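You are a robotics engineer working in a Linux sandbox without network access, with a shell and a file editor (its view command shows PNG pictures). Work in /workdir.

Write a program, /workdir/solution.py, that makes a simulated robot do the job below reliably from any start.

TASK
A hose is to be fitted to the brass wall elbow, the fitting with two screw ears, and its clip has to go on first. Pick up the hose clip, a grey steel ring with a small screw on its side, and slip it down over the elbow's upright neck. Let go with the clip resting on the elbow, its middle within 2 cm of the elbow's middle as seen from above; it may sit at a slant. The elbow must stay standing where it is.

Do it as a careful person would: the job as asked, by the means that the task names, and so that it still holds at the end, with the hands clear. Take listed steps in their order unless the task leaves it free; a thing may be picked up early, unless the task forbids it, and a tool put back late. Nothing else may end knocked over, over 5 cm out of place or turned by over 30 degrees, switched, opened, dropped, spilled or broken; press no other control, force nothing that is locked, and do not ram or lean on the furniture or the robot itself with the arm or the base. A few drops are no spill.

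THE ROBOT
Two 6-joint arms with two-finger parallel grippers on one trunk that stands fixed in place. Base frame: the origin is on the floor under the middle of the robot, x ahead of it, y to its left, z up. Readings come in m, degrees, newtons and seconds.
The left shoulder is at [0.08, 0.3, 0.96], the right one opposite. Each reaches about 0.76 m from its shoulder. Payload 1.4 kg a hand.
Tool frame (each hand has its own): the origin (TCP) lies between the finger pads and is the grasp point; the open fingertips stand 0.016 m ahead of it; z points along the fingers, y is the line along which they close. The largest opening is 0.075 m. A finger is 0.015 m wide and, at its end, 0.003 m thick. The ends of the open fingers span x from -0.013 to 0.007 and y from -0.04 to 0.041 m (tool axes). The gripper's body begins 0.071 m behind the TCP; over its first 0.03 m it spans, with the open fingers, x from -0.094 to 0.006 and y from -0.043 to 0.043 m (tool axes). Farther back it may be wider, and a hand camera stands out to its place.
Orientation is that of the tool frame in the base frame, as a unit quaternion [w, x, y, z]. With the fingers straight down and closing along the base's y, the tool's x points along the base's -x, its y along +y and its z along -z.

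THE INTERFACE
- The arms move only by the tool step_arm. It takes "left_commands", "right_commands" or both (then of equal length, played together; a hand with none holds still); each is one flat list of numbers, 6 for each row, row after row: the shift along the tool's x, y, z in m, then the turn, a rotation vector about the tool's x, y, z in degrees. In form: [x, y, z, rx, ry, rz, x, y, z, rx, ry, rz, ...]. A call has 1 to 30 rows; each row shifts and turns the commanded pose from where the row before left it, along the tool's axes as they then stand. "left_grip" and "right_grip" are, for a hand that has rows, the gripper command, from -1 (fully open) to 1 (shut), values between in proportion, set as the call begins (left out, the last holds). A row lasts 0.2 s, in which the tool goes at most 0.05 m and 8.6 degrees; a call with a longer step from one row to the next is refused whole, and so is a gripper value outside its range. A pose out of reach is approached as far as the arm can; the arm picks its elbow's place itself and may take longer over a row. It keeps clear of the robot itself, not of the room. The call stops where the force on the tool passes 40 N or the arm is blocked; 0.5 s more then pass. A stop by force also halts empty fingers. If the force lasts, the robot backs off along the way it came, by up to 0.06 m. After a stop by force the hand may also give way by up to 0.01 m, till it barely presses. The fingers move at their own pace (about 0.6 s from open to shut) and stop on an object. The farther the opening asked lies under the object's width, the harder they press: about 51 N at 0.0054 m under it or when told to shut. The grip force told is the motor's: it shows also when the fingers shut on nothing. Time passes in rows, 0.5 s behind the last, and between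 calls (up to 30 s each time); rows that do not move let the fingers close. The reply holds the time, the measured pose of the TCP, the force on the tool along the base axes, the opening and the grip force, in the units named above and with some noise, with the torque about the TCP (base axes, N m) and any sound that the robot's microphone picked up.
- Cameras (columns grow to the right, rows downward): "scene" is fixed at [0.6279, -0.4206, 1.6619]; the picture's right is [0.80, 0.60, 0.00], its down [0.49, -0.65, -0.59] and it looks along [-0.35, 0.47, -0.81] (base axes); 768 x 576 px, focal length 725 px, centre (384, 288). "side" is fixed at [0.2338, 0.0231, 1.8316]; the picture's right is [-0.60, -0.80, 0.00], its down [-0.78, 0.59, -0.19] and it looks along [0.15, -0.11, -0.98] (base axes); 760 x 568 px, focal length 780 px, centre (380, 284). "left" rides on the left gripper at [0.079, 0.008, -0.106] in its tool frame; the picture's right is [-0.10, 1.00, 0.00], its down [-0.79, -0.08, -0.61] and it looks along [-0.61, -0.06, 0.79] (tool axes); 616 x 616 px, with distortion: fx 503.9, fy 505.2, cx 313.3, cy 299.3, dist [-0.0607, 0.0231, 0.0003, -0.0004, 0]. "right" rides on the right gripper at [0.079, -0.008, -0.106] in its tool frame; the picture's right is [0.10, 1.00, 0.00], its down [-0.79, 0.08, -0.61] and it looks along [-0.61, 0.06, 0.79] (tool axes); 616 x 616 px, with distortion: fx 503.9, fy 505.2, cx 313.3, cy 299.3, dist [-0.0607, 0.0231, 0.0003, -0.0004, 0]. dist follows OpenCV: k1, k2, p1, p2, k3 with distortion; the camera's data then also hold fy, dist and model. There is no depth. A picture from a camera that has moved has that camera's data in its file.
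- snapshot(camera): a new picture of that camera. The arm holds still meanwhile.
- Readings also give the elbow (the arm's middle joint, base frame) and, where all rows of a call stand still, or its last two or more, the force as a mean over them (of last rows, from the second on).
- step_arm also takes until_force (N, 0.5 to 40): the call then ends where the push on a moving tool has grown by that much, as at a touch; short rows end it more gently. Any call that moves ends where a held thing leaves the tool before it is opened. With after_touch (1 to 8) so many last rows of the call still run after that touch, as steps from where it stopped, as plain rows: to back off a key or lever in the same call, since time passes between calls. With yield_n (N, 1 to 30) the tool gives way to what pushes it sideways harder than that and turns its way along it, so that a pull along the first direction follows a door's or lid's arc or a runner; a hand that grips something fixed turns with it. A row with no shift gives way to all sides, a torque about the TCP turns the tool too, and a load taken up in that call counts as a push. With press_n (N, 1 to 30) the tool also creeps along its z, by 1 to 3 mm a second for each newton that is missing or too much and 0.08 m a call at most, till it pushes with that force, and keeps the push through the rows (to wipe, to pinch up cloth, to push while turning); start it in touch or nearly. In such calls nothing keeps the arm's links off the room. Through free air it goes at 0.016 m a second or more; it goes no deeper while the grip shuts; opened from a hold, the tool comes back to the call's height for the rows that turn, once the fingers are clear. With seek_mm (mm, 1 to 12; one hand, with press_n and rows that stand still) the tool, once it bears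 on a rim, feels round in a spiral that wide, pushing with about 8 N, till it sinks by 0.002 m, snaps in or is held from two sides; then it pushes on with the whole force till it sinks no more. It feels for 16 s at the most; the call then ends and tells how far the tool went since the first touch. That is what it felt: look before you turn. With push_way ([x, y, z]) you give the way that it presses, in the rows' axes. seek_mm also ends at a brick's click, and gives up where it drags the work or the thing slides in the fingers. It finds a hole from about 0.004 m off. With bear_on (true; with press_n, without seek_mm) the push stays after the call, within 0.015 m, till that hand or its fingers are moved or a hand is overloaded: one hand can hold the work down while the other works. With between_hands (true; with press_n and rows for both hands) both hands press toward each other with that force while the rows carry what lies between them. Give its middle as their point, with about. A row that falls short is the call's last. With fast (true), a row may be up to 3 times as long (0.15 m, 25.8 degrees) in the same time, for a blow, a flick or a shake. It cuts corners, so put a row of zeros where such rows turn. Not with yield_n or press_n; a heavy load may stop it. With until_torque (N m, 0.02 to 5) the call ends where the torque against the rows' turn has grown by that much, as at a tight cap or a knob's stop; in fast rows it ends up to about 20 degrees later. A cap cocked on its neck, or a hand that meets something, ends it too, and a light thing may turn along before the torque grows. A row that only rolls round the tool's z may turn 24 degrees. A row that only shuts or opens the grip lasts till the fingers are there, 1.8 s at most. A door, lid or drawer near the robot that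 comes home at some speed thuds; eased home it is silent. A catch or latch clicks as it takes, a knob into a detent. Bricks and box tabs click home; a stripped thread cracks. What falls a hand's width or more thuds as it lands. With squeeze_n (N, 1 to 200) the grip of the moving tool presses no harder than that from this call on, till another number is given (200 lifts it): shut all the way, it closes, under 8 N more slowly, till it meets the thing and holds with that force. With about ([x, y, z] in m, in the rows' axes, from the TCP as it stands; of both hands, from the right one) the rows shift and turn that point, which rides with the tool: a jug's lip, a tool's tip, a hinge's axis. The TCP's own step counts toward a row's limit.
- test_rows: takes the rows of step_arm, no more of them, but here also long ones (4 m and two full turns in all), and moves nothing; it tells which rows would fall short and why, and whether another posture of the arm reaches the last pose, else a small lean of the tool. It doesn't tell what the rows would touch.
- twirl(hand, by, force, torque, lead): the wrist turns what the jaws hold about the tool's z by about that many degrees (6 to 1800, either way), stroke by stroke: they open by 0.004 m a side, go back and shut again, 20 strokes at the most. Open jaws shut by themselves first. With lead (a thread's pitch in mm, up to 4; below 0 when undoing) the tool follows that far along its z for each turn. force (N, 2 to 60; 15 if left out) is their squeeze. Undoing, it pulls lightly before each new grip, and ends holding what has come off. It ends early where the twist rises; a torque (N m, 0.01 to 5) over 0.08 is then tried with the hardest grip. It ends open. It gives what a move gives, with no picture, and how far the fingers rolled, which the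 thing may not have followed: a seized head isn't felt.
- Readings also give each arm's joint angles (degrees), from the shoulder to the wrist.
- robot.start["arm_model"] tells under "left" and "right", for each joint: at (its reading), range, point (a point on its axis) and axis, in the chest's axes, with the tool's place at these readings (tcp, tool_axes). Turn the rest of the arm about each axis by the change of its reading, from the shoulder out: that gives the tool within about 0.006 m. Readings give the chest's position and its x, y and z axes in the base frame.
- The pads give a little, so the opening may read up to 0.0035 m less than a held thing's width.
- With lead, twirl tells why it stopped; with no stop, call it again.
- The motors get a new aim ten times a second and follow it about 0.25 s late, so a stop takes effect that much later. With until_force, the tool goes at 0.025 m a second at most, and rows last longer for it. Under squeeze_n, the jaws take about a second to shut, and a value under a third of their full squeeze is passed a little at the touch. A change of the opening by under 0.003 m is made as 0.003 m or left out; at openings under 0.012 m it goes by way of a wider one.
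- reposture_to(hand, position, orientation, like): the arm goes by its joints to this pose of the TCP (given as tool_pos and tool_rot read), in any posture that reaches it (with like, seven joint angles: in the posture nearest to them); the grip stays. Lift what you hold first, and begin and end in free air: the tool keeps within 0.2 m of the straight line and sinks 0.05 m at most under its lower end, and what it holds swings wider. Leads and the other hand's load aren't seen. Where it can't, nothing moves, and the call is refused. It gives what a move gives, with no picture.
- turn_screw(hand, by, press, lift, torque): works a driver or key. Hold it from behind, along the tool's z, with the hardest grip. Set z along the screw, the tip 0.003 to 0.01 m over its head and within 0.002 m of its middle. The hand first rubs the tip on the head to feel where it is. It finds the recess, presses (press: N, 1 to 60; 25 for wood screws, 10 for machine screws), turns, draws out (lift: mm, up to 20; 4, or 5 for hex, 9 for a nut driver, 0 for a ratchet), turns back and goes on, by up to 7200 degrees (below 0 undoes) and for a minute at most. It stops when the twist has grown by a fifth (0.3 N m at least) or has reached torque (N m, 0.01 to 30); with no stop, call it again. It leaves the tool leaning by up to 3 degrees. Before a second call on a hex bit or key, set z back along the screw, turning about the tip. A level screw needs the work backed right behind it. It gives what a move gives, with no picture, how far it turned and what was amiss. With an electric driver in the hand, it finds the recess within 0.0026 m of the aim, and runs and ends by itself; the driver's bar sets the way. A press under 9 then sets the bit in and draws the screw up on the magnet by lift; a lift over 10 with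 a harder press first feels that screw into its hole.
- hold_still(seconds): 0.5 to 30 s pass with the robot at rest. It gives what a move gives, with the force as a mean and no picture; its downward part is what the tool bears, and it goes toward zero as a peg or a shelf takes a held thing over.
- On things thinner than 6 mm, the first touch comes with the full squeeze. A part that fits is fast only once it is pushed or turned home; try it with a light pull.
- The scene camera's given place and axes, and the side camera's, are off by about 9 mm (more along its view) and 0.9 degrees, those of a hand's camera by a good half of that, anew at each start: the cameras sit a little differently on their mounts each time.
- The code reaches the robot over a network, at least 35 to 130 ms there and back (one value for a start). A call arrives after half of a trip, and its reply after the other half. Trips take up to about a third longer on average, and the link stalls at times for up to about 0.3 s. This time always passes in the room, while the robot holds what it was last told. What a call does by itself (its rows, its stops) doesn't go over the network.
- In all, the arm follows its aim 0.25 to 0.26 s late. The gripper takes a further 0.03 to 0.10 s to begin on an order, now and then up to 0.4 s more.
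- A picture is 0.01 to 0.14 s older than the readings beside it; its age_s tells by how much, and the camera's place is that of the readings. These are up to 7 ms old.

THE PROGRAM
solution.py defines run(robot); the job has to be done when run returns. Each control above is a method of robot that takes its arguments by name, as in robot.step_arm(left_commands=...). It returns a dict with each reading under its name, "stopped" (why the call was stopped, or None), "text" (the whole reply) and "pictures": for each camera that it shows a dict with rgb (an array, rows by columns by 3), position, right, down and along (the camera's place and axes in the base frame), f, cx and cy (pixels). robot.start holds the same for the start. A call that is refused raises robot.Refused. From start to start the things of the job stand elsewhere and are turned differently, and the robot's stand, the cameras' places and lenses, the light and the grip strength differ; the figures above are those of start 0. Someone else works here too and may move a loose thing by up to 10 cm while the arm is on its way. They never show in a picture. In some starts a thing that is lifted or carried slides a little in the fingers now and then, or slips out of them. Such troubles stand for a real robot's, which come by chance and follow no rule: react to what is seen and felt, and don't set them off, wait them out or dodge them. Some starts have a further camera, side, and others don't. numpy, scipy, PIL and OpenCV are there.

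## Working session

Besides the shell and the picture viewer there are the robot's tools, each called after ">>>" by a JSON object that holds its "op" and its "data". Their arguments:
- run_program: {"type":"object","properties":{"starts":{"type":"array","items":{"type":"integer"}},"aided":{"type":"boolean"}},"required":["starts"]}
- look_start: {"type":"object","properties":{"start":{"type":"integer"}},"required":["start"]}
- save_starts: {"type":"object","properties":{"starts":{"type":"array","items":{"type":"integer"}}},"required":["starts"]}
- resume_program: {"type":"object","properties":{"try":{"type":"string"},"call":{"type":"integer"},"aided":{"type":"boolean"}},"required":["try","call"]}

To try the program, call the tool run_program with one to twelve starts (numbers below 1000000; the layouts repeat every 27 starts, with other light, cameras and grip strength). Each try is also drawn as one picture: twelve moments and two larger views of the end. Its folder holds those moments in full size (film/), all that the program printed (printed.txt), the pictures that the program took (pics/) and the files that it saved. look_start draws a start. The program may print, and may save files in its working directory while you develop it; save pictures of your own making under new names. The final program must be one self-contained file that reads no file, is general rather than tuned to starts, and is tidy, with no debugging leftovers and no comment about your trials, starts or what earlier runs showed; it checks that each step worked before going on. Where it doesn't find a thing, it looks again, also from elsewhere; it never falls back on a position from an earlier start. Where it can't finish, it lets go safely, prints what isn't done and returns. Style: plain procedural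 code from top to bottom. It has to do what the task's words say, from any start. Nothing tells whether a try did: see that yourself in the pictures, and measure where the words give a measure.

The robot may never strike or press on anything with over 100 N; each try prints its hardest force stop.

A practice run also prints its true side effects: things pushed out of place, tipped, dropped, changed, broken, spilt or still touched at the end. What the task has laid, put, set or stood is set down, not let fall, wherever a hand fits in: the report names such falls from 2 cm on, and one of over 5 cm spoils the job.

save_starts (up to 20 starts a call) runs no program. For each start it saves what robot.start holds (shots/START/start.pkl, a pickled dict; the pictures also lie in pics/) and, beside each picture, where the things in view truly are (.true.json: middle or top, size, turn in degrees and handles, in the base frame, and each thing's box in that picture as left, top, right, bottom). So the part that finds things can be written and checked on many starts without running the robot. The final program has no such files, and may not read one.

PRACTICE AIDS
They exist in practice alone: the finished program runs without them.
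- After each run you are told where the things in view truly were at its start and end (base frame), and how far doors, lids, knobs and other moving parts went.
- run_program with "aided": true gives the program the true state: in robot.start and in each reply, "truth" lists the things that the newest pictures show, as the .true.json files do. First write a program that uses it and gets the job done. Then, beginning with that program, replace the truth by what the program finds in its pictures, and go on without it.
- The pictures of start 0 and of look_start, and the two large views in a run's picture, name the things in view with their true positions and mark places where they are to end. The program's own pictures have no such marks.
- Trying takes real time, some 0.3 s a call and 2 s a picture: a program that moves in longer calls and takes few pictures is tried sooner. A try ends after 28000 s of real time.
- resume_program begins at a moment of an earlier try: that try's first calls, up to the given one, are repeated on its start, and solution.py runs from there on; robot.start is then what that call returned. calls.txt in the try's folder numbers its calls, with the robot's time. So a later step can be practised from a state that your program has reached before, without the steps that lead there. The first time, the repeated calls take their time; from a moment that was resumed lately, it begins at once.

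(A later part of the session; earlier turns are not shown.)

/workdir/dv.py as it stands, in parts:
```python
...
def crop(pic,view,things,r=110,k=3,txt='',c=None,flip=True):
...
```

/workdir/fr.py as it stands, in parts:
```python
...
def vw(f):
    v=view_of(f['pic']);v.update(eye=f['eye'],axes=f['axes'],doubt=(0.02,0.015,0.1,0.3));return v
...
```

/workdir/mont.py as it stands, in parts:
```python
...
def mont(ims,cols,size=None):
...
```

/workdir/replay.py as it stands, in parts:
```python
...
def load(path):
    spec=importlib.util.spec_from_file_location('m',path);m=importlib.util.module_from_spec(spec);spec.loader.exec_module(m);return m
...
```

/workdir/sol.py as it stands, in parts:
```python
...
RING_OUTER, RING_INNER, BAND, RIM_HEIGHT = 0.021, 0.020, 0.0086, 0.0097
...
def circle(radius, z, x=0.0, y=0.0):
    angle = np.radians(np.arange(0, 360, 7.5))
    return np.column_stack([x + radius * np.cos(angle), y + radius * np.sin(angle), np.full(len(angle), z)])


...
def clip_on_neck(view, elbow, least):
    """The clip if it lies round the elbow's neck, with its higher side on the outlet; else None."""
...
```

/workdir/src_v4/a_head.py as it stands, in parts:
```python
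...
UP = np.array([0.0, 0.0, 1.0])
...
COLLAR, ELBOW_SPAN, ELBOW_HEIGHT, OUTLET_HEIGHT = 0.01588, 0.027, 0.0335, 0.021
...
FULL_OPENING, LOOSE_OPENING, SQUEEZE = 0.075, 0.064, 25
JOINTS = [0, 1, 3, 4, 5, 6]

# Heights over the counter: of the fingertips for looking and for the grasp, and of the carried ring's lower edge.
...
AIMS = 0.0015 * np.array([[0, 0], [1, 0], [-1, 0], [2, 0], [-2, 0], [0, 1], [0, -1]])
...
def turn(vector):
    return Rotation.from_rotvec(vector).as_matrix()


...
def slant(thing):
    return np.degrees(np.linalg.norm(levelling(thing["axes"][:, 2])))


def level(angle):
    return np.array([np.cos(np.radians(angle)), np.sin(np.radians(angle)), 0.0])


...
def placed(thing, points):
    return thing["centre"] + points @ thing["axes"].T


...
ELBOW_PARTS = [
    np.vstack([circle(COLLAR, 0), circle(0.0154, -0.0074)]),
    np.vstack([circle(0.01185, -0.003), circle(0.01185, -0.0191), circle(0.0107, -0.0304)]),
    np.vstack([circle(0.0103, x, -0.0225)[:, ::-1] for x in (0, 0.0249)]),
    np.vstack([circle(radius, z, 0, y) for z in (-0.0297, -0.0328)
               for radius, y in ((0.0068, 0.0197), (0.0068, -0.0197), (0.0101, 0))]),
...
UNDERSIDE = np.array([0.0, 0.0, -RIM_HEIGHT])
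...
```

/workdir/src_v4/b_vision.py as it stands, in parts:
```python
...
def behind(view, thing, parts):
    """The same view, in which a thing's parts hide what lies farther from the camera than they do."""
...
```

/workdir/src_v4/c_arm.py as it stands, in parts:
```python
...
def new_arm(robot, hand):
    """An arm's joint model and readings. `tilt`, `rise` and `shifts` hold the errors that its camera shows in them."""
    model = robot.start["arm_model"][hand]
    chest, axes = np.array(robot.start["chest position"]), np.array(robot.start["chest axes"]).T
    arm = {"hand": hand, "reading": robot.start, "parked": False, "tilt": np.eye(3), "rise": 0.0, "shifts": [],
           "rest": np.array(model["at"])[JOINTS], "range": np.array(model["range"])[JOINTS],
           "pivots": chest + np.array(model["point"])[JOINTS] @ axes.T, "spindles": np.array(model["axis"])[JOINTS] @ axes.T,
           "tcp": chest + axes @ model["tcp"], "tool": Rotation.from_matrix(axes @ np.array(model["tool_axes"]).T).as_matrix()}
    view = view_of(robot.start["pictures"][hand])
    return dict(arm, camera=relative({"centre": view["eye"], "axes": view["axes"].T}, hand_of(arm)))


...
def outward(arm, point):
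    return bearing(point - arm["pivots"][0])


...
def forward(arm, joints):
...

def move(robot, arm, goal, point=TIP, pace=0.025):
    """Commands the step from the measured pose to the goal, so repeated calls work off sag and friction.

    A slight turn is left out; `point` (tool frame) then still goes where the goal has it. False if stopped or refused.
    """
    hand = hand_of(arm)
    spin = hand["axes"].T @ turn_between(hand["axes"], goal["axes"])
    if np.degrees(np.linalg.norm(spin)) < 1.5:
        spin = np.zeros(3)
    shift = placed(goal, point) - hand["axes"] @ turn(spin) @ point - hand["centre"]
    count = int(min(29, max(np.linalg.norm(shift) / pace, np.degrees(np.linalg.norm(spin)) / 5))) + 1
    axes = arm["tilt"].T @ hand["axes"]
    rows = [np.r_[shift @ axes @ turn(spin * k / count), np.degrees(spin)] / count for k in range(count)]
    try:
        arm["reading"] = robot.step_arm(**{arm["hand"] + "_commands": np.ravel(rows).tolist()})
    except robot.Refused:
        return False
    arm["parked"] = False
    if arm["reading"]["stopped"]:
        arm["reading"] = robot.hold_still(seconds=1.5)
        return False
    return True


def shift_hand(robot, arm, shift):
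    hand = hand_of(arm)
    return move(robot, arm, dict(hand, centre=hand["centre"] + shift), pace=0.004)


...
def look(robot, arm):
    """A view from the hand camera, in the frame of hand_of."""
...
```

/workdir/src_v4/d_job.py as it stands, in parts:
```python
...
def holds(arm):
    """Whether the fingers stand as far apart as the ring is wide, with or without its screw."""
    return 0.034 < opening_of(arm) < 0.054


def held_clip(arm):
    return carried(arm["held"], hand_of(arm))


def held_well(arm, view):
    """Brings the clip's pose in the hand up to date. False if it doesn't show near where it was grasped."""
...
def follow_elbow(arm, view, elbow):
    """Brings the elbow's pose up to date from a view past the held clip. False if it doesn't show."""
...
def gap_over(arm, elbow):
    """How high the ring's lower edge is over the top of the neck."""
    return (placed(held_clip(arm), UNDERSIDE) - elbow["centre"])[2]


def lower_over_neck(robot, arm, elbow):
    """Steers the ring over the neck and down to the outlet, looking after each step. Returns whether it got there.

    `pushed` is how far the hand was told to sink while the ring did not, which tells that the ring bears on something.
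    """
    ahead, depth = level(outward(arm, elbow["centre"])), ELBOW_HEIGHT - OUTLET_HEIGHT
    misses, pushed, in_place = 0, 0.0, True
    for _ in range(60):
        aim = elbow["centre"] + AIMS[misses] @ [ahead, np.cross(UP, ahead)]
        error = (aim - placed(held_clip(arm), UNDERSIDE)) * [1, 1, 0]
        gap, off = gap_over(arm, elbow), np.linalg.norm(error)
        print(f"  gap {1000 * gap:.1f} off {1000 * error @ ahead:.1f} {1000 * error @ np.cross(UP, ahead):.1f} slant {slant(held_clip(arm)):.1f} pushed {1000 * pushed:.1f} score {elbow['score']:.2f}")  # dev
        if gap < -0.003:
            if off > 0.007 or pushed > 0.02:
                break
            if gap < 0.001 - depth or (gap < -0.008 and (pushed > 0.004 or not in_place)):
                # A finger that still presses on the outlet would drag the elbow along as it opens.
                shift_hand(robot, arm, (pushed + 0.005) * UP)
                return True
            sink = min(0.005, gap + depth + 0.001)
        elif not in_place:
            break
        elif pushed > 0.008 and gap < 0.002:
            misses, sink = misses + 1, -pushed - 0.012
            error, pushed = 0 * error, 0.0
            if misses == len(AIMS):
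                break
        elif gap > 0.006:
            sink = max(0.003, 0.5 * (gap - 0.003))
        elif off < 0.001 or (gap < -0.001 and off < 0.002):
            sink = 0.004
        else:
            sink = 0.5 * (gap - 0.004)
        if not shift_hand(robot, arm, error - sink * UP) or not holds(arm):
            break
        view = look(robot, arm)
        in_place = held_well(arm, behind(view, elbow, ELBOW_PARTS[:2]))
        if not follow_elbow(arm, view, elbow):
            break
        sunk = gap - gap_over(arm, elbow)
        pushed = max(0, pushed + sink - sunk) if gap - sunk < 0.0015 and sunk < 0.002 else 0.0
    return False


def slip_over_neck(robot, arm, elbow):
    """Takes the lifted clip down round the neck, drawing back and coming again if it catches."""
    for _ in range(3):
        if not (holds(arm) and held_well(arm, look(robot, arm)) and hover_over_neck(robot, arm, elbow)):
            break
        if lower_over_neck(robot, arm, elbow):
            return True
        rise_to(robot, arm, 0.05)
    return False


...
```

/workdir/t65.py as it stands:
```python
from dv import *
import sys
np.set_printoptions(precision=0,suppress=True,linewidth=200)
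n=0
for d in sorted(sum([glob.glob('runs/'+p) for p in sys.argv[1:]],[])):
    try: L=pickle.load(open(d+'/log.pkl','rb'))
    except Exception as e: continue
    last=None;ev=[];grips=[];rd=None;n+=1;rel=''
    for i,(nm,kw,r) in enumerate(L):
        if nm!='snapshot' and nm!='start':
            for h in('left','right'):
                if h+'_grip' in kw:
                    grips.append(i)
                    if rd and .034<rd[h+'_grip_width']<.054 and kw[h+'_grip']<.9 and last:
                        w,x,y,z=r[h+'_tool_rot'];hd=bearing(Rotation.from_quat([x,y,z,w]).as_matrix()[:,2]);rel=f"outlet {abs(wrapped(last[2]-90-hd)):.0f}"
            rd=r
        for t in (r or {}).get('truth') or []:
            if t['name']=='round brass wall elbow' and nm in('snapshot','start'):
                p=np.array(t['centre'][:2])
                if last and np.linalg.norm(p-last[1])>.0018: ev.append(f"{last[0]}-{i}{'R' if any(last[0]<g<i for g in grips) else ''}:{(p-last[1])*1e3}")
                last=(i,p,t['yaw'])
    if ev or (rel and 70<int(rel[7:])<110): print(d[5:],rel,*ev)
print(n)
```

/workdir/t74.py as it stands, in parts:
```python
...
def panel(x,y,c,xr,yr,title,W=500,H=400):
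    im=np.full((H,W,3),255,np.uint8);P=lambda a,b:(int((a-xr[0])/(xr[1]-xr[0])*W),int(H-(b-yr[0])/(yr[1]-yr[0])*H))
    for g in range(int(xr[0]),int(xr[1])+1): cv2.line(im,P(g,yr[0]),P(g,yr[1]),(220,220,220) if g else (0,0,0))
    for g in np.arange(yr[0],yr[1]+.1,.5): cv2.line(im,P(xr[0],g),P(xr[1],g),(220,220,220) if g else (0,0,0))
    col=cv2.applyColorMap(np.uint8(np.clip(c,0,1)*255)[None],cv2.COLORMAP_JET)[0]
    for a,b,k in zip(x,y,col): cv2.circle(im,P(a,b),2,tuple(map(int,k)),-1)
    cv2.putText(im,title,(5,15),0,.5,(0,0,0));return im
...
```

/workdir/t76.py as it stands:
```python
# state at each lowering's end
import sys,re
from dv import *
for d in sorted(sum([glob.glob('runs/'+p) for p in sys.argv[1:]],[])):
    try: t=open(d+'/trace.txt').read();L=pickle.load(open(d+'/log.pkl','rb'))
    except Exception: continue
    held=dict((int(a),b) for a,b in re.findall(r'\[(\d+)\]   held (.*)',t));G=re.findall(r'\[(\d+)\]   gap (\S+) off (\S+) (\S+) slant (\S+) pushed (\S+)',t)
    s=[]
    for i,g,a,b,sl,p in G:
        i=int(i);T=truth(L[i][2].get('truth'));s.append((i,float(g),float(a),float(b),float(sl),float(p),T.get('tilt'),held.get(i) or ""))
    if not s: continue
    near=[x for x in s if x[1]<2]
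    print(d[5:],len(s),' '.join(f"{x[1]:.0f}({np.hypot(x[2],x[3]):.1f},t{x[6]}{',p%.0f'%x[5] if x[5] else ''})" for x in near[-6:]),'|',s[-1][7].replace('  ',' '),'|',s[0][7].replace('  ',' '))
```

```bash
cd /workdir && cat > t77.py <<'E'
import pickle,numpy as np
np.set_printoptions(precision=2,suppress=True,linewidth=220)
A=pickle.load(open('moves.pkl','rb'));M=[];bad=set()
for m in A:
    if m['bad']: bad.add(m['d'])
    if m['d'] not in bad: M.append(m)
tau=np.array([m['J'].T@m['F'] for m in M]);lag=np.array([m['path'][-1]-m['m1'] for m in M])
for j in range(6):
    k=np.polyfit(tau[:,j],lag[:,j],1);print(j,k,'corr',np.corrcoef(tau[:,j],lag[:,j])[0,1].round(2),'sd tau',tau[:,j].std().round(2),'lag',lag[:,j].std().round(2))
from t74 import panel,cv2
cv2.imwrite('v/a.png',np.hstack([panel(tau[:,j],lag[:,j],[abs(m['path'][-1]-m['path'][-2])[j]/3 for m in M],(-4,4),(-2,2),f'{j} lag vs torque') for j in(1,2,3)]))
E
python t77.py
```

```text
0 [-0.25 -0.03] corr -0.38 sd tau 0.32 lag 0.21
1 [ 0.14 -0.  ] corr 0.21 sd tau 1.05 lag 0.69
2 [-0.21  0.02] corr -0.51 sd tau 1.79 lag 0.75
3 [ 0.09 -0.11] corr 0.25 sd tau 1.46 lag 0.55
4 [ 0.42 -0.05] corr 0.18 sd tau 0.12 lag 0.27
5 [-1.31 -0.03] corr -0.37 sd tau 0.08 lag 0.27
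8 2214
```

```bash
cd /workdir && cat > t78.py <<'E'
import pickle,numpy as np
np.set_printoptions(precision=2,suppress=True,linewidth=220)
A=pickle.load(open('moves.pkl','rb'));M=[];bad=set()
for m in A:
    if m['bad']: bad.add(m['d'])
    if m['d'] not in bad: M.append(m)
def errs(b,mode):
    lag={};E=[];D=[]
    for m in M:
        k=(m['d'],m['h']);l=lag.get(k,np.zeros(6));dc=m['path'][-1]-m['path'][0];dm=m['m1']-m['m0']
        x=l+dc;p=x-np.clip(x,-b,b)
        if not m['grip'] and np.abs(dc).max()<10 and m['z']>.925:
            E.append(m['J'][:3]@np.radians(dm-p)*1e3);D.append(np.linalg.norm(m['J'][:3]@np.radians(dc))*1e3)
        n=len(m['path'])-1
        if mode=='net': l=np.clip(x,-b,b)
        if mode=='final': l=np.clip(l+n*(m['path'][-1]-m['path'][-2]),-b,b)
        if mode=='first': l=np.clip(l+n*(m['path'][1]-m['path'][0]),-b,b)
        if mode=='path':
            for s in np.diff(m['path'],axis=0): l=np.clip(l+s,-b,b)
        if mode=='meas': l=np.where(abs(dm)>.5,b*np.sign(dm),np.clip(x-dm,-b,b))
        lag[k]=l
    return np.array(E),np.array(D)
def rep(e): return 'hor',np.percentile(np.linalg.norm(e[:,:2],axis=1),[50,90,98]),'z',np.percentile(abs(e[:,2]),[50,90,98])
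for b in([.2,.75,.5,.45,.25,.3],[.15,.65,.35,.3,.2,.25],[.15,.7,.25,.25,.2,.25]):
  for mode in('net','final','first','path','meas'):
    E,D=errs(np.array(b),mode);print(b,mode,*rep(E),'small',*rep(E[D<7]))
E
python t78.py
```

```text
[0.2, 0.75, 0.5, 0.45, 0.25, 0.3] net hor [0.96 2.23 3.95] z [1.11 3.92 8.55] small hor [0.75 1.69 2.68] z [0.92 2.84 4.77]
[0.2, 0.75, 0.5, 0.45, 0.25, 0.3] final hor [0.95 2.18 3.9 ] z [1.09 3.86 8.84] small hor [0.75 1.66 2.64] z [0.93 2.86 4.92]
[0.2, 0.75, 0.5, 0.45, 0.25, 0.3] first hor [1.   2.54 4.22] z [1.22 4.51 9.28] small hor [0.74 1.68 2.64] z [0.94 2.91 4.87]
[0.2, 0.75, 0.5, 0.45, 0.25, 0.3] path hor [0.94 2.19 3.89] z [1.09 3.84 7.91] small hor [0.75 1.67 2.64] z [0.92 2.84 4.77]
[0.2, 0.75, 0.5, 0.45, 0.25, 0.3] meas hor [0.91 2.27 3.98] z [1.1  4.28 8.7 ] small hor [0.72 1.64 2.74] z [0.93 3.06 5.3 ]
[0.15, 0.65, 0.35, 0.3, 0.2, 0.25] net hor [0.92 2.17 3.43] z [1.17 4.16 8.41] small hor [0.75 1.72 2.57] z [1.03 3.05 5.09]
[0.15, 0.65, 0.35, 0.3, 0.2, 0.25] final hor [0.89 2.09 3.31] z [1.18 4.05 8.63] small hor [0.75 1.68 2.56] z [1.06 3.15 5.09]
[0.15, 0.65, 0.35, 0.3, 0.2, 0.25] first hor [0.96 2.3  3.65] z [1.24 4.53 9.19] small hor [0.75 1.71 2.57] z [1.04 3.16 5.59]
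[0.15, 0.65, 0.35, 0.3, 0.2, 0.25] path hor [0.92 2.1  3.31] z [1.16 3.88 8.04] small hor [0.75 1.7  2.56] z [1.02 3.05 5.09]
[0.15, 0.65, 0.35, 0.3, 0.2, 0.25] meas hor [0.91 2.14 3.41] z [1.18 4.55 8.59] small hor [0.72 1.75 2.66] z [1.02 3.42 5.36]
[0.15, 0.7, 0.25, 0.25, 0.2, 0.25] net hor [0.95 2.27 3.36] z [1.3  4.18 8.3 ] small hor [0.75 1.75 2.65] z [1.1  3.25 5.36]
[0.15, 0.7, 0.25, 0.25, 0.2, 0.25] final hor [0.94 2.17 3.29] z [1.31 4.22 8.54] small hor [0.76 1.73 2.6 ] z [1.11 3.22 5.78]
[0.15, 0.7, 0.25, 0.25, 0.2, 0.25] first hor [0.97 2.34 3.51] z [1.36 4.47 8.85] small hor [0.75 1.74 2.62] z [1.1  3.36 5.93]
[0.15, 0.7, 0.25, 0.25, 0.2, 0.25] path hor [0.94 2.18 3.29] z [1.29 3.98 8.02] small hor [0.76 1.74 2.6 ] z [1.1  3.25 5.36]
[0.15, 0.7, 0.25, 0.25, 0.2, 0.25] meas hor [0.95 2.33 3.42] z [1.36 4.41 8.55] small hor [0.73 1.86 2.86] z [1.14 3.59 6.  ]
```

```bash
cd /workdir && python - <<'E'
import re
def sub(f,a,b):
    s=open(f).read();assert s.count(a)==1,(f,a,s.count(a));open(f,'w').write(s.replace(a,b))
sub('src/a_head.py','JOINTS = [0, 1, 3, 4, 5, 6]\n','# The joints that move, and how far friction makes each of them trail its command.\nJOINTS, LAG = [0, 1, 3, 4, 5, 6], np.array([0.15, 0.68, 0.38, 0.33, 0.2, 0.25])\n')
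sub('src/c_arm.py','"rise": 0.0, "shifts": [],','"rise": 0.0, "shifts": [], "lag": np.zeros(6),')
sub('src/c_arm.py','''def move(robot''','''def slack(arm, step):
    """The extra step that takes up the lag of the joints that a step turns round (shift and rotation vector, base axes)."""
    jacobian = forward(arm, np.array(arm["reading"][arm["hand"] + "_joint angles"])[JOINTS])[2]
    turns = np.degrees(np.linalg.lstsq(jacobian, step, rcond=None)[0])
    extra = np.minimum(1, np.abs(turns) / 0.3) * (LAG * np.sign(turns) - arm["lag"])
    arm["lag"] = np.clip(arm["lag"] + extra + turns, -LAG, LAG)
    return jacobian @ np.radians(extra)


def move(robot''')
sub('src/c_arm.py','''    count = int(min(29, max(np.linalg.norm(shift) / pace, np.degrees(np.linalg.norm(spin)) / 5))) + 1
    axes = arm["tilt"].T @ hand["axes"]
    rows = [np.r_[shift @ axes @ turn(spin * k / count), np.degrees(spin)] / count for k in range(count)]
''','''    count = int(min(28, max(np.linalg.norm(shift) / pace, np.degrees(np.linalg.norm(spin)) / 5))) + 1
    axes = arm["tilt"].T @ hand["axes"]
    extra = slack(arm, np.r_[shift, axes @ spin])
    rows = [np.r_[extra[:3] @ axes, np.degrees(extra[3:] @ axes)]]
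    rows += [np.r_[shift @ axes @ turn(spin * k / count), np.degrees(spin)] / count for k in range(count)]
''')
sub('src/c_arm.py','''        arm["reading"] = robot.hold_still(seconds=1.5)
''','''        arm["reading"], arm["lag"] = robot.hold_still(seconds=1.5), np.zeros(6)
''')
s=open('src/d_job.py').read()
a=s.index('def lower_over_neck');b=s.index('def slip_over_neck')
s=s[:a]+'''def lower_over_neck(robot, arm, elbow):
    """Steers the ring over the neck and down to the outlet, looking after each step. Returns whether it got there.

    `pushed` is how far the hand was told to sink while the ring did not, which tells that the ring bears on something.
    """
    ahead, depth = level(outward(arm, elbow["centre"])), ELBOW_HEIGHT - OUTLET_HEIGHT
    misses, pushed, past_collar = 0, 0.0, False
    for _ in range(60):
        aim = elbow["centre"] + AIMS[misses] @ [ahead, np.cross(UP, ahead)]
        error = (aim - placed(held_clip(arm), UNDERSIDE)) * [1, 1, 0]
        gap, off = gap_over(arm, elbow), np.linalg.norm(error)
        print(f"  gap {1000 * gap:.1f} off {1000 * error @ ahead:.1f} {1000 * error @ np.cross(UP, ahead):.1f} slant {slant(held_clip(arm)):.1f} pushed {1000 * pushed:.1f} score {elbow['score']:.2f}")  # dev
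        past_collar = gap < -0.008 and off < 0.007
        if gap < -0.003:
            if off > 0.007 or pushed > (0.004 if past_collar else 0.015) or gap < 0.001 - depth:
                break
            sink = min(0.005, gap + depth + 0.001)
        elif pushed > 0.008 and gap < 0.002:
            misses, sink = misses + 1, -pushed - 0.007
            error, pushed = 0 * error, 0.0
            if misses == len(AIMS):
                break
        elif gap > 0.006:
            sink = max(0.003, 0.5 * (gap - 0.003))
        elif off < 0.001 or (gap < -0.001 and off < 0.002):
            sink = 0.004
        else:
            sink = 0.5 * (gap - 0.004)
        if not shift_hand(robot, arm, error - sink * UP) or not holds(arm):
            break
        view = look(robot, arm)
        if not held_well(arm, behind(view, elbow, ELBOW_PARTS[:2])) or not follow_elbow(arm, view, elbow):
            break
        sunk = gap - gap_over(arm, elbow)
        pushed = max(0, pushed + sink - sunk) if gap - sunk < 0.0015 and sunk < 0.002 else 0.0
    if past_collar:
        # A finger that still presses on the outlet would drag the elbow along as it opens.
        shift_hand(robot, arm, (pushed + 0.0015) * UP)
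    return past_collar


'''+s[b:]
open('src/d_job.py','w').write(s)
E
./build.sh; cat > t79.py <<'E'
# step errors: wanted (sum of rows after the first) against measured
import sys
from dv import *
np.set_printoptions(precision=1,suppress=True,linewidth=200)
E=[]
for d in sorted(sum([glob.glob('runs/'+p) for p in sys.argv[2:]],[])):
    L=pickle.load(open(d+'/log.pkl','rb'));prev=L[0][2]
    for i,(n,kw,r) in enumerate(L):
        if n=='step_arm':
            h='left' if 'left_commands' in kw else 'right';rows=np.reshape(kw[h+'_commands'],(-1,6))[int(sys.argv[1]):]
            w,x,y,z=prev[h+'_tool_rot'];want=Rotation.from_quat([x,y,z,w]).apply(rows[:,:3].sum(0))*1e3
            got=(np.array(r[h+'_tool_pos'])-prev[h+'_tool_pos'])*1e3
            if h+'_grip' not in kw and np.linalg.norm(want)<25 and r[h+'_tool_pos'][2]>.925: E.append(np.r_[got-want,np.linalg.norm(want),r[h+'_grip_width']])
        if n not in('snapshot','start'): prev=r
E=np.array(E)
for nm,e in(('all',E),('small',E[E[:,3]<7]),('held',E[E[:,4]<.055])): print(nm,len(e),'hor',np.percentile(np.linalg.norm(e[:,:2],axis=1),[50,90,98]),'z',np.percentile(abs(e[:,2]),[50,90,98]))
E
python t79.py 0 '02[03]_*'
```

```text
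all 365 hor [1.  2.3 3.8] z [ 2.   6.6 15.8]
small 205 hor [0.9 1.9 2.7] z [ 1.9  4.8 11.3]
held 252 hor [1.  2.1 3.3] z [ 2.2  8.  15.9]
```

>>> {"op": "run_program", "data": {"starts": [223,205,207,209,16,230], "aided": true}}

```text
start 223: the program ran to its end; ended at 100 s after 69 calls; force stops 0; side effects: none; picture: runs/024_start223/film.png
truly, at the start (base frame, m): hose clip middle [0.543, -0.098, 0.906], turned 2.0 degrees; round brass wall elbow middle [0.481, -0.014, 0.917], turned -12.0 degrees; left door of the right cupboard middle [0.429, -0.251, 0.505], turned to 0.0 degrees (shut 0.0, open 108.0); right door of the left cupboard middle [0.429, 0.151, 0.505], turned to 0.0 degrees (shut 0.0, open 108.0); copper coupling middle [0.701, -0.138, 0.909], turned -67.0 degrees; copper coupling middle [0.689, -0.103, 0.909], turned -113.0 degrees; copper coupling middle [0.725, -0.194, 0.909], turned -90.0 degrees; hand brush middle [0.6, 0.35, 0.553], turned -86.0 degrees; copper coupling middle [0.723, -0.17, 0.909], turned 178.0 degrees; tee bin middle [0.735, 0.375, 0.926], turned -90.0 degrees; copper coupling middle [0.724, -0.147, 0.909], turned -90.0 degrees; copper coupling middle [0.707, -0.109, 0.909], turned -111.0 degrees
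truly, at the end (base frame, m): hose clip middle [0.485, -0.013, 0.918], turned 60.0 degrees; round brass wall elbow middle [0.481, -0.013, 0.917], turned -12.0 degrees; bench rag middle [0.516, 0.708, 0.901], its own corners [[0.413, 0.842, 0.901], [0.409, 0.585, 0.901], [0.611, 0.578, 0.901], [0.616, 0.834, 0.902]], 100% lying open
truly, parts that move: left door of the right cupboard turns from 0 (shut) to 108 (open) degrees: 0 at the start, 0 to 0 on the way, 0 at the end; right door of the left cupboard turns from 0 (shut) to 108 (open) degrees: 0 at the start, 0 to 0 on the way, 0 at the end
[13] Reaching for the clip with the right hand. | [67] The clip rests round the neck, 1 mm off its middle. | [69] Done.

start 205: the program ran to its end; ended at 104 s after 71 calls; force stops 0; side effects: none; picture: runs/024_start205/film.png
truly, at the start (base frame, m): hose clip middle [0.567, -0.044, 0.906], turned 75.0 degrees; round brass wall elbow middle [0.623, 0.172, 0.917], turned 69.0 degrees; right door of the left cupboard middle [0.429, 0.251, 0.505], turned to 0.0 degrees (shut 0.0, open 108.0); short copper tube middle [0.516, -0.645, 0.912], turned -92.0 degrees; tube tray middle [0.53, -0.66, 0.911], turned -90.0 degrees; left door of the right cupboard middle [0.429, -0.151, 0.505], turned to 0.0 degrees (shut 0.0, open 108.0); long copper tube middle [0.544, -0.666, 0.912], turned -89.0 degrees; scale power key middle [0.735, -0.38, 0.947], slid to -0.0 (shut 0.0, open 0.002); long copper tube middle [0.572, -0.66, 0.912], turned -90.0 degrees
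truly, at the end (base frame, m): hose clip middle [0.625, 0.175, 0.919], turned 103.0 degrees; round brass wall elbow middle [0.623, 0.172, 0.917], turned 69.0 degrees; short copper tube middle [0.516, -0.645, 0.912], turned -92.0 degrees; short copper tube middle [0.488, -0.68, 0.912], turned -88.0 degrees; tube tray middle [0.53, -0.66, 0.911], turned -90.0 degrees; long copper tube middle [0.544, -0.666, 0.912], turned -89.0 degrees; long copper tube middle [0.572, -0.66, 0.912], turned -90.0 degrees
truly, parts that move: right door of the left cupboard turns from 0 (shut) to 108 (open) degrees: 0 at the start, 0 to 0 on the way, 0 at the end; left door of the right cupboard turns from 0 (shut) to 108 (open) degrees: 0 at the start, 0 to 0 on the way, 0 at the end; scale power key slides from 0 (shut) to 2 (open) mm: -0 at the start, -0 to -0 on the way, -0 at the end; tare key slides from 0 (shut) to 2 (open) mm: -0 at the start, -0 to -0 on the way, -0 at the end
[10] Reaching for the clip with the left hand. | [21] The clip is not where it was, or the way to it is block | [23] Reaching for the clip with the left hand. | [70] The clip rests round the neck, 1 mm off its middle. | [71] Done.

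start 207: the program ran to its end; ended at 116 s after 91 calls; force stops 0; side effects: none; picture: runs/024_start207/film.png
truly, at the start (base frame, m): hose clip middle [0.57, -0.022, 0.906], turned 130.0 degrees; round brass wall elbow middle [0.442, 0.07, 0.917], turned 167.0 degrees; left door of the right cupboard middle [0.429, -0.201, 0.505], turned to 0.0 degrees (shut 0.0, open 108.0); right door of the left cupboard middle [0.429, 0.201, 0.505], turned to 0.0 degrees (shut 0.0, open 108.0); copper coupling middle [0.725, -0.144, 0.909], turned -90.0 degrees; copper coupling middle [0.701, -0.088, 0.909], turned -67.0 degrees; tee bin middle [0.735, 0.425, 0.926], turned -90.0 degrees
truly, at the end (base frame, m): hose clip middle [0.443, 0.071, 0.92], turned 154.0 degrees; round brass wall elbow middle [0.441, 0.07, 0.917], turned 167.0 degrees
truly, parts that move: left door of the right cupboard turns from 0 (shut) to 108 (open) degrees: 0 at the start, 0 to 0 on the way, 0 at the end; right door of the left cupboard turns from 0 (shut) to 108 (open) degrees: 0 at the start, 0 to 0 on the way, 0 at the end
[10] Reaching for the clip with the right hand. | [90] The clip rests round the neck, 4 mm off its middle. | [91] Done.

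start 209: the program ran to its end; ended at 98 s after 68 calls; force stops 0; side effects: none; picture: runs/024_start209/film.png
truly, at the start (base frame, m): hose clip middle [0.433, -0.13, 0.906], turned -5.0 degrees; round brass wall elbow middle [0.536, -0.196, 0.917], turned -160.0 degrees; left door of the right cupboard middle [0.429, -0.201, 0.505], turned to 0.0 degrees (shut 0.0, open 108.0); right door of the left cupboard middle [0.429, 0.201, 0.505], turned to 0.0 degrees (shut 0.0, open 108.0); copper coupling middle [0.725, -0.144, 0.909], turned -90.0 degrees; copper coupling middle [0.701, -0.088, 0.909], turned -67.0 degrees
truly, at the end (base frame, m): hose clip middle [0.539, -0.202, 0.916], turned 14.0 degrees; round brass wall elbow middle [0.536, -0.196, 0.917], turned -160.0 degrees; short copper tube middle [0.516, -0.695, 0.912], turned -92.0 degrees
truly, parts that move: left door of the right cupboard turns from 0 (shut) to 108 (open) degrees: 0 at the start, 0 to 0 on the way, 0 at the end; right door of the left cupboard turns from 0 (shut) to 108 (open) degrees: 0 at the start, 0 to 0 on the way, 0 at the end
[10] Reaching for the clip with the right hand. | [16] The clip is not where it was, or the way to it is block | [17] Reaching for the clip with the right hand. | [19] The clip is not where it was, or the way to it is block | [19] Reaching for the clip with the right hand. | [67] The clip rests round the neck, 1 mm off its middle. | [68] Done.

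start 16: the program ran to its end; ended at 100 s after 64 calls; force stops 0; side effects: none; picture: runs/024_start16/film.png
truly, at the start (base frame, m): hose clip middle [0.567, -0.044, 0.906], turned 75.0 degrees; round brass wall elbow middle [0.623, 0.172, 0.917], turned 69.0 degrees; right door of the left cupboard middle [0.429, 0.251, 0.505], turned to 0.0 degrees (shut 0.0, open 108.0); tube tray middle [0.53, -0.66, 0.911], turned -90.0 degrees; left door of the right cupboard middle [0.429, -0.151, 0.505], turned to 0.0 degrees (shut 0.0, open 108.0); scale power key middle [0.735, -0.38, 0.947], slid to -0.0 (shut 0.0, open 0.002); long copper tube middle [0.572, -0.66, 0.912], turned -90.0 degrees
truly, at the end (base frame, m): hose clip middle [0.626, 0.175, 0.919], turned 103.0 degrees; round brass wall elbow middle [0.624, 0.172, 0.917], turned 69.0 degrees; short copper tube middle [0.516, -0.645, 0.912], turned -92.0 degrees; short copper tube middle [0.488, -0.68, 0.912], turned -88.0 degrees; tube tray middle [0.53, -0.66, 0.911], turned -90.0 degrees; long copper tube middle [0.544, -0.666, 0.912], turned -89.0 degrees; long copper tube middle [0.572, -0.66, 0.912], turned -90.0 degrees
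truly, parts that move: right door of the left cupboard turns from 0 (shut) to 108 (open) degrees: 0 at the start, 0 to 0 on the way, 0 at the end; left door of the right cupboard turns from 0 (shut) to 108 (open) degrees: 0 at the start, 0 to 0 on the way, 0 at the end; scale power key slides from 0 (shut) to 2 (open) mm: -0 at the start, -0 to -0 on the way, -0 at the end; tare key slides from 0 (shut) to 2 (open) mm: -0 at the start, -0 to -0 on the way, -0 at the end
[10] Reaching for the clip with the left hand. | [14] The clip is not where it was, or the way to it is block | [15] Reaching for the clip with the left hand. | [63] The clip rests round the neck, 0 mm off its middle. | [64] Done.

start 230: the program ran to its end; ended at 74 s after 60 calls; force stops 0; side effects: none; picture: runs/024_start230/film.png
truly, at the start (base frame, m): hose clip middle [0.641, -0.187, 0.906], turned 176.0 degrees; round brass wall elbow middle [0.551, -0.141, 0.917], turned -152.0 degrees; left door of the right cupboard middle [0.479, -0.201, 0.505], turned to 0.0 degrees (shut 0.0, open 108.0); right door of the left cupboard middle [0.479, 0.201, 0.505], turned to 0.0 degrees (shut 0.0, open 108.0); copper coupling middle [0.775, -0.144, 0.909], turned -90.0 degrees; tee bin middle [0.785, 0.425, 0.926], turned -90.0 degrees; copper coupling middle [0.751, -0.088, 0.909], turned -67.0 degrees; scale power key middle [0.785, -0.43, 0.947], slid to -0.0 (shut 0.0, open 0.002); copper coupling middle [0.773, -0.12, 0.909], turned 178.0 degrees; copper coupling middle [0.739, -0.053, 0.909], turned -113.0 degrees; copper coupling middle [0.81, -0.194, 0.909], turned -93.0 degrees; copper coupling middle [0.774, -0.097, 0.909], turned -90.0 degrees; copper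 coupling middle [0.797, -0.147, 0.909], turned -71.0 degrees; copper coupling middle [0.757, -0.059, 0.909], turned -111.0 degrees; short copper tube middle [0.566, -0.695, 0.912], turned -92.0 degrees; copper slip coupling middle [0.819, -0.167, 0.909], turned -163.0 degrees
truly, at the end (base frame, m): hose clip middle [0.551, -0.14, 0.92], turned -159.0 degrees; round brass wall elbow middle [0.551, -0.141, 0.917], turned -152.0 degrees
truly, parts that move: left door of the right cupboard turns from 0 (shut) to 108 (open) degrees: 0 at the start, 0 to 0 on the way, 0 at the end; right door of the left cupboard turns from 0 (shut) to 108 (open) degrees: 0 at the start, 0 to 0 on the way, 0 at the end; scale power key slides from 0 (shut) to 2 (open) mm: -0 at the start, -0 to -0 on the way, -0 at the end
[10] Reaching for the clip with the right hand. | [59] The clip rests round the neck, 1 mm off its middle. | [60] Done.
```

```bash
cd /workdir; python t79.py 1 '024_*'; python t76.py '024_*' | cut -c1-200; python t65.py '024*'; grep -h "gap" runs/024_start207/trace.txt | cut -c1-60; python t70.py runs/024_start207 40 84 | cut -c1-170
```

```text
all 109 hor [1.1 2.  2.8] z [1.9 5.2 9.8]
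small 76 hor [0.9 1.8 2. ] z [1.8 4.4 8.8]
held 80 hor [1.  1.8 2.3] z [1.9 5.1 9.8]
024_start16 8 2(0.4,t3) -1(0.8,t3) -8(1.8,t4) -10(1.2,t3) -11(1.5,t3,p2) -11(1.7,t3,p4) | 0.54 [-0.2 -0.  0.5] 2 | 0.52 [-0.1 -0.  0. ] 1
024_start205 8 1(0.7,t2) -4(1.1,t2) -12(0.6,t2) -12(2.1,t2,p2) | 0.59 [-0.1 -0.  0.5] 1 | 0.58 [-0. -0.  0.1] 1
024_start207 25 -1(2.0,t3) 2(0.6,t3) -2(2.0,t3) -3(2.5,t3) -7(1.2,t3) -11(0.7,t2) | 0.51 [ 0.1 -0.1 0.2] 1 | 0.51 [ 0. -0. -0.1] 1
024_start209 11 1(1.5,t2) 0(0.6,t2) 0(0.5,t2,p4) -4(0.5,t2) -7(1.6,t2) -12(0.3,t2) | 0.51 [-0.1 0.  0.2] 1 | 0.56 [-0.1 0.  0.2] 1
024_start223 12 -2(2.2,t3) 1(2.0,t2) -4(0.7,t2) -11(0.8,t3) -13(0.9,t2,p0) | 0.43 [-0.3 0.  0.3] 4 | 0.47 [-0.1 -0.  0.1] 1
024_start230 8 -2(1.2,t1) -4(1.7,t1) -12(1.3,t1) | 0.55 [ 0.1 0.1 -0.7] 2 | 0.58 [ 0.  0.1 -0.5] 2
024_start209 outlet 96
024_start230 outlet 97
6
[33]   gap 14.9 off 8.6 -1.8 slant 0.9 pushed 0.0 score 0.54
[35]   gap 13.4 off -2.1 -1.4 slant 0.9 pushed 0.0 score 0.5
[37]   gap 5.3 off 1.1 -0.9 slant 1.2 pushed 0.0 score 0.53
[39]   gap 7.3 off -2.0 -0.5 slant 1.0 pushed 0.0 score 0.54
[41]   gap 0.7 off 1.2 -0.6 slant 1.3 pushed 0.0 score 0.51
[43]   gap 6.0 off -0.6 -0.4 slant 1.0 pushed 0.0 score 0.53
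[45]   gap 1.3 off 1.3 1.1 slant 1.2 pushed 0.0 score 0.51
[47]   gap 2.2 off 0.9 1.1 slant 1.3 pushed 0.0 score 0.51
[49]   gap 3.4 off -1.2 1.3 slant 1.0 pushed 0.0 score 0.51
[51]   gap 3.9 off -1.3 1.3 slant 1.1 pushed 0.0 score 0.52
[53]   gap 2.9 off -0.3 1.0 slant 1.3 pushed 0.0 score 0.50
[55]   gap 2.2 off 0.4 -0.2 slant 1.3 pushed 0.0 score 0.51
[57]   gap -1.3 off 1.7 -1.0 slant 1.3 pushed 0.0 score 0.52
[59]   gap 2.5 off -1.1 -1.0 slant 1.4 pushed 0.0 score 0.51
[61]   gap 2.2 off 0.8 -1.0 slant 1.5 pushed 0.0 score 0.51
[63]   gap 5.7 off -0.7 -0.7 slant 1.1 pushed 0.0 score 0.55
[65]   gap 3.8 off -1.4 -0.7 slant 1.1 pushed 0.0 score 0.54
[67]   gap 1.5 off 0.6 -0.1 slant 1.3 pushed 0.0 score 0.50
[69]   gap -1.8 off 2.0 0.3 slant 1.1 pushed 0.0 score 0.49
[71]   gap 3.9 off -1.0 0.2 slant 1.2 pushed 0.0 score 0.52
[73]   gap 3.7 off -1.0 0.2 slant 1.3 pushed 0.0 score 0.53
[75]   gap 3.6 off -0.9 0.2 slant 1.2 pushed 0.0 score 0.53
[77]   gap -3.1 off 2.5 0.3 slant 0.8 pushed 0.0 score 0.48
[79]   gap -6.6 off 1.2 0.3 slant 0.9 pushed 0.0 score 0.45
[81]   gap -11.0 off -0.6 0.4 slant 1.2 pushed 0.0 score 0.5
40 right dcmd [-0.06, -1.99, 2.47, -1.23, -0.04, -0.05] 	dmeas [ 0.1 -0.5  2.2 -1.4  0.1  0. ] 	err [0.5 1.1 0.1 0.1 0.2 0.4] [-3.4  2.6 -9.5]
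42 right dcmd [-0.07, 1.77, -1.8, 1.3, -0.03, -0.06] 	dmeas [-0.1  0.1 -1.1  0.7 -0.1  0. ] 	err [ 0.4 -0.6  0.8 -0.5  0.1  0.5] [-3.6  2.6  1.6]
44 right dcmd [-0.05, -1.33, 2.03, -1.71, -0.04, -0.04] 	dmeas [-0.2 -0.1  1.  -0.6  0.  -0.1] 	err [ 0.3  0.6 -0.3  0.6  0.1  0.4] [-2.9  1.3 -4.7]
46 right dcmd [0.28, 1.79, -1.78, 1.25, 0.18, 0.31] 	dmeas [ 0.2  0.2 -0.5  0.4  0.   0.1] 	err [ 0.2 -1.   1.  -0.3 -0.   0.2] [-3.3 -0.8  2.8]
48 right dcmd [0.14, 0.29, -0.67, 0.39, 0.12, 0.18] 	dmeas [ 0.   0.5 -1.   0.5  0.   0. ] 	err [ 0.1 -0.8  0.7 -0.1 -0.2  0.1] [-1.9 -0.3  3.2]
50 right dcmd [0.16, -1.69, 1.24, -0.47, 0.11, 0.13] 	dmeas [ 0.1 -0.1 -0.1  0.   0.1  0. ] 	err [ 0.   0.8 -0.6  0.3 -0.2 -0.1] [ 0.4  1.1 -3.9]
52 right dcmd [0.16, -0.36, 0.59, -0.36, 0.09, 0.13] 	dmeas [0.1 0.  0.2 0.  0.  0. ] 	err [-0.   1.2 -1.   0.7 -0.3 -0.2] [ 0.7  0.5 -5.3]
54 right dcmd [0.12, -0.06, -0.07, 0.29, 0.07, 0.1] 	dmeas [ 0.1 -0.1  0.2  0.   0.   0.1] 	err [-0.1  1.2 -0.7  0.4 -0.3 -0.2] [ 0.7  1.  -6.2]
56 right dcmd [-0.05, 0.25, 0.88, -1.16, -0.03, -0.06] 	dmeas [ 0.1  0.   0.9 -0.6  0.1  0. ] 	err [ 0.1  0.9 -0.7  1.  -0.2 -0.2] [-1.7  0.5 -4.5]
58 right dcmd [-0.24, 1.68, -2.28, 1.63, -0.16, -0.27] 	dmeas [-0.2  0.  -0.8  0.3 -0.1  0. ] 	err [ 0.1 -0.8  0.8 -0.4 -0.1  0.1] [-2.2  0.5  2.4]
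60 right dcmd [-0.12, -1.65, 1.06, -0.1, -0.11, -0.16] 	dmeas [ 0.  -0.2  0.2  0.3  0.   0. ] 	err [ 0.3  0.7 -0.1  0.  -0.   0.3] [-1.1  2.  -5.5]
62 right dcmd [-0.12, 1.38, -1.41, 0.5, -0.08, -0.1] 	dmeas [-0.1  0.2 -0.8  0.5  0.   0. ] 	err [ 0.3 -0.5  0.5  0.   0.   0.4] [-3.2  0.8  1.9]
64 right dcmd [-0.09, -1.21, 1.29, -0.99, -0.06, -0.07] 	dmeas [ 0.  -0.1  0.5 -0.7  0.   0. ] 	err [ 0.4  0.6 -0.3  0.3  0.1  0.4] [-2.4  2.7 -3.9]
66 right dcmd [-0.09, -0.52, 0.61, -0.22, -0.05, -0.07] 	dmeas [-0.1 -0.1  0.5  0.   0.  -0.1] 	err [ 0.4  1.  -0.4  0.5  0.2  0.4] [-2.6  2.1 -7.4]
68 right dcmd [-0.02, 0.69, 0.66, -0.81, -0.01, -0.02] 	dmeas [ 0.   0.   0.8 -0.6  0.   0. ] 	err [ 0.4  0.3 -0.3  0.7  0.2  0.4] [-3.9  0.9 -2.6]
70 right dcmd [0.07, 1.34, -2.48, 1.74, 0.05, 0.07] 	dmeas [ 0.1  0.2 -1.5  0.9  0.   0.1] 	err [ 0.4 -0.8  0.7 -0.1  0.1  0.5] [-4.   1.   3.1]
72 right dcmd [0.05, -1.63, 1.23, -0.56, 0.03, 0.06] 	dmeas [ 0.   0.  -0.1  0.   0.   0. ] 	err [ 0.3  0.8 -0.6  0.5  0.1  0.4] [-2.   2.3 -4.6]
74 right dcmd [0.05, -0.28, 0.42, -0.19, 0.03, 0.06] 	dmeas [0. 0. 0. 0. 0. 0.] 	err [ 0.3  1.1 -1.   0.7  0.1  0.3] [-1.2  2.5 -4.7]
76 right dcmd [0.04, -0.31, 1.42, -1.11, 0.03, 0.05] 	dmeas [ 0.1 -0.6  2.5 -1.7  0.  -0.1] 	err [0.4 0.8 0.  0.1 0.  0.2] [-2.5  1.5 -8.1]
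78 right dcmd [0.04, 2.08, -0.04, -0.67, 0.04, 0.05] 	dmeas [-0.1  0.2  0.7 -1.   0.   0.1] 	err [ 0.2 -1.   0.8 -0.3 -0.   0.2] [-3.2  0.2  4.8]
80 right dcmd [0.05, 0.31, 0.63, -0.94, 0.04, 0.06] 	dmeas [ 0.   0.6  0.  -0.3  0.   0. ] 	err [ 0.2 -0.8  0.1  0.4 -0.1  0.2] [-2.7  0.1  5.7]
82 right dcmd [0.05, -0.95, 0.85, -0.69, 0.04, 0.06] 	dmeas [ 0.1 -0.1  0.5 -0.8  0.1  0. ] 	err [ 0.2  0.1 -0.2  0.3  0.   0.1] [-1.5  1.3  0.1]
```

```bash
cd /workdir && cat fr.py; OMP_NUM_THREADS=1 python mkneck.py 'runs/01[678]_*' 'runs/02[034]_*' 2>&1 | tail -12; python - <<'E'
import pickle,collections
N=pickle.load(open('/workdir/neck.pkl','rb'))
print([(f['d'][5:],f['i'],f['T'].get('tilt'),round(f['T']['clip'][2]-.0043,3)) for f in N if f['on'] and (f['T']['clip'][2]-.0043>.9215)])
E
```

```text
from dv import *
import glob,sys
def frames(pat,h=None):
    for d in sorted(glob.glob(pat)):
        try: F=pickle.load(open(d+'/frames.pkl','rb'))
        except FileNotFoundError: continue
        for f in F:
            if h is None or f['h']==h: yield f
def vw(f):
    v=view_of(f['pic']);v.update(eye=f['eye'],axes=f['axes'],doubt=(0.02,0.015,0.1,0.3));return v
if __name__=='__main__':
    ims=[]
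    for a in sys.argv[1:]:
        d,i=a.split(':')
        f=[f for f in frames('runs/'+d) if f['i']==int(i) and f['res']][0]
        ims.append(crop(f['pic'],vw(f),[(clip_edges,f['res'])],r=100,k=2.6,txt=f"{a} {f['res']['score']:.2f}"))
    cv2.imwrite('v/a.png',mont(ims,3))
runs/020_start208 21 False no elbow
runs/020_start208 23 False no elbow
runs/017_start60 43 True no elbow
183 82
[('017_start60', 41, 29, np.float64(0.934)), ('017_start60', 69, 29, np.float64(0.934)), ('017_start60', 71, 29, np.float64(0.934)), ('017_start65', 46, 59, np.float64(0.924)), ('017_start65', 48, 59, np.float64(0.924)), ('023_start223', 68, 49, np.float64(0.927)), ('023_start223', 70, 49, np.float64(0.927))]
```

```bash
cd /workdir && cat > t80.py <<'E'
from fr import *
import sol
from multiprocessing import Pool
N=pickle.load(open('neck.pkl','rb'))
def job(k):
    f=N[k];c=clip_on_neck(vw(f),f['elbow'],0)
    kind='bare' if not f['on'] else 'hook' if f['T']['clip'][2]-.0043>.9215 else 'seat'
    if not c: return kind,0,f"{f['d'][5:]}:{f['i']}",0,0,0,k,None
    return kind,round(float(c['score']),2),f"{f['d'][5:]}:{f['i']}",round(slant(c)),f['T'].get('tilt'),round(1e3*(placed(c,circle(RING_OUTER,-BAND))[:,2].max()-f['elbow']['centre'][2]),1),k,c
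if __name__=='__main__':
    R=Pool(2).map(job,range(len(N)))
    for kind in('hook','seat','bare'):
        r=sorted([x for x in R if x[0]==kind],key=lambda x:x[1] if kind=='seat' else -x[1]);print(kind,len(r),[x[1:6] for x in r[:10]])
    print('seat tops',sorted([(x[5],x[3],x[4],x[1]) for x in R if x[0]=='seat'])[::-1][:10])
    ims=[crop(N[x[6]]['pic'],vw(N[x[6]]),[(elbow_edges,N[x[6]]['elbow'])]+([(clip_edges,x[7])] if x[7] else []),r=80,k=2.4,txt=f"{x[2]} {x[1]}") for x in [x for x in R if x[0]=='hook']+sorted([x for x in R if x[0]=='seat'],key=lambda x:x[1])[:5]]
    cv2.imwrite('v/a.png',mont(ims,4))
E
OMP_NUM_THREADS=1 python t80.py | sed 's/np.float64//g'
```

```text
hook 7 [(0.4, '023_start223:70', 21, 49, (-9.4)), (0.34, '017_start60:71', 11, 29, (-13.5)), (0.28, '017_start60:69', 36, 29, (-10.0)), (0.27, '023_start223:68', 24, 49, (-8.8)), (0.23, '017_start65:48', 33, 59, (-8.5)), (0.21, '017_start65:46', 19, 59, (-11.5)), (0.2, '017_start60:41', 39, 29, (-3.3))]
seat 75 [(0.29, '017_start55:109', 25, 158, (-8.2)), (0.32, '013_start24:64', 25, 25, (-7.2)), (0.32, '023_start227:73', 25, 27, (-7.1)), (0.34, '023_start229:56', 27, 27, (-6.7)), (0.35, '015_start15:64', 39, 27, (-1.3)), (0.36, '015_start1:69', 25, 25, (-5.6)), (0.36, '020_start200:67', 25, 28, (-6.9)), (0.37, '023_start222:63', 28, 29, (-9.3)), (0.39, '012_start11:65', 25, 27, (-9.5)), (0.39, '013_start21:56', 29, 27, (-8.8))]
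bare 101 [(0.27, '017_start54:7', 15, 0, (-11.0)), (0.26, '013_start22:7', 16, 0, (-7.0)), (0.23, '018_start76:7', 16, 0, (-11.3)), (0.22, '012_start7:10', 30, 0, (-7.1)), (0.22, '013_start23:46', 17, 0, (-12.3)), (0.22, '017_start66:7', 26, 0, (-14.4)), (0.21, '013_start24:8', 25, 0, (-11.4)), (0.21, '013_start26:9', 28, 0, (-10.4)), (0.21, '016_start42:8', 33, 0, (-6.5)), (0.21, '017_start66:11', 25, 0, (-11.8))]
seat tops [((-1.3), 39, 27, 0.35), ((-1.8), 36, 27, 0.41), ((-5.6), 25, 25, 0.36), ((-6.7), 27, 27, 0.34), ((-6.9), 30, 27, 0.43), ((-6.9), 25, 28, 0.36), ((-7.1), 25, 27, 0.32), ((-7.2), 25, 25, 0.32), ((-7.5), 28, 28, 0.49), ((-7.5), 26, 25, 0.44)]
```

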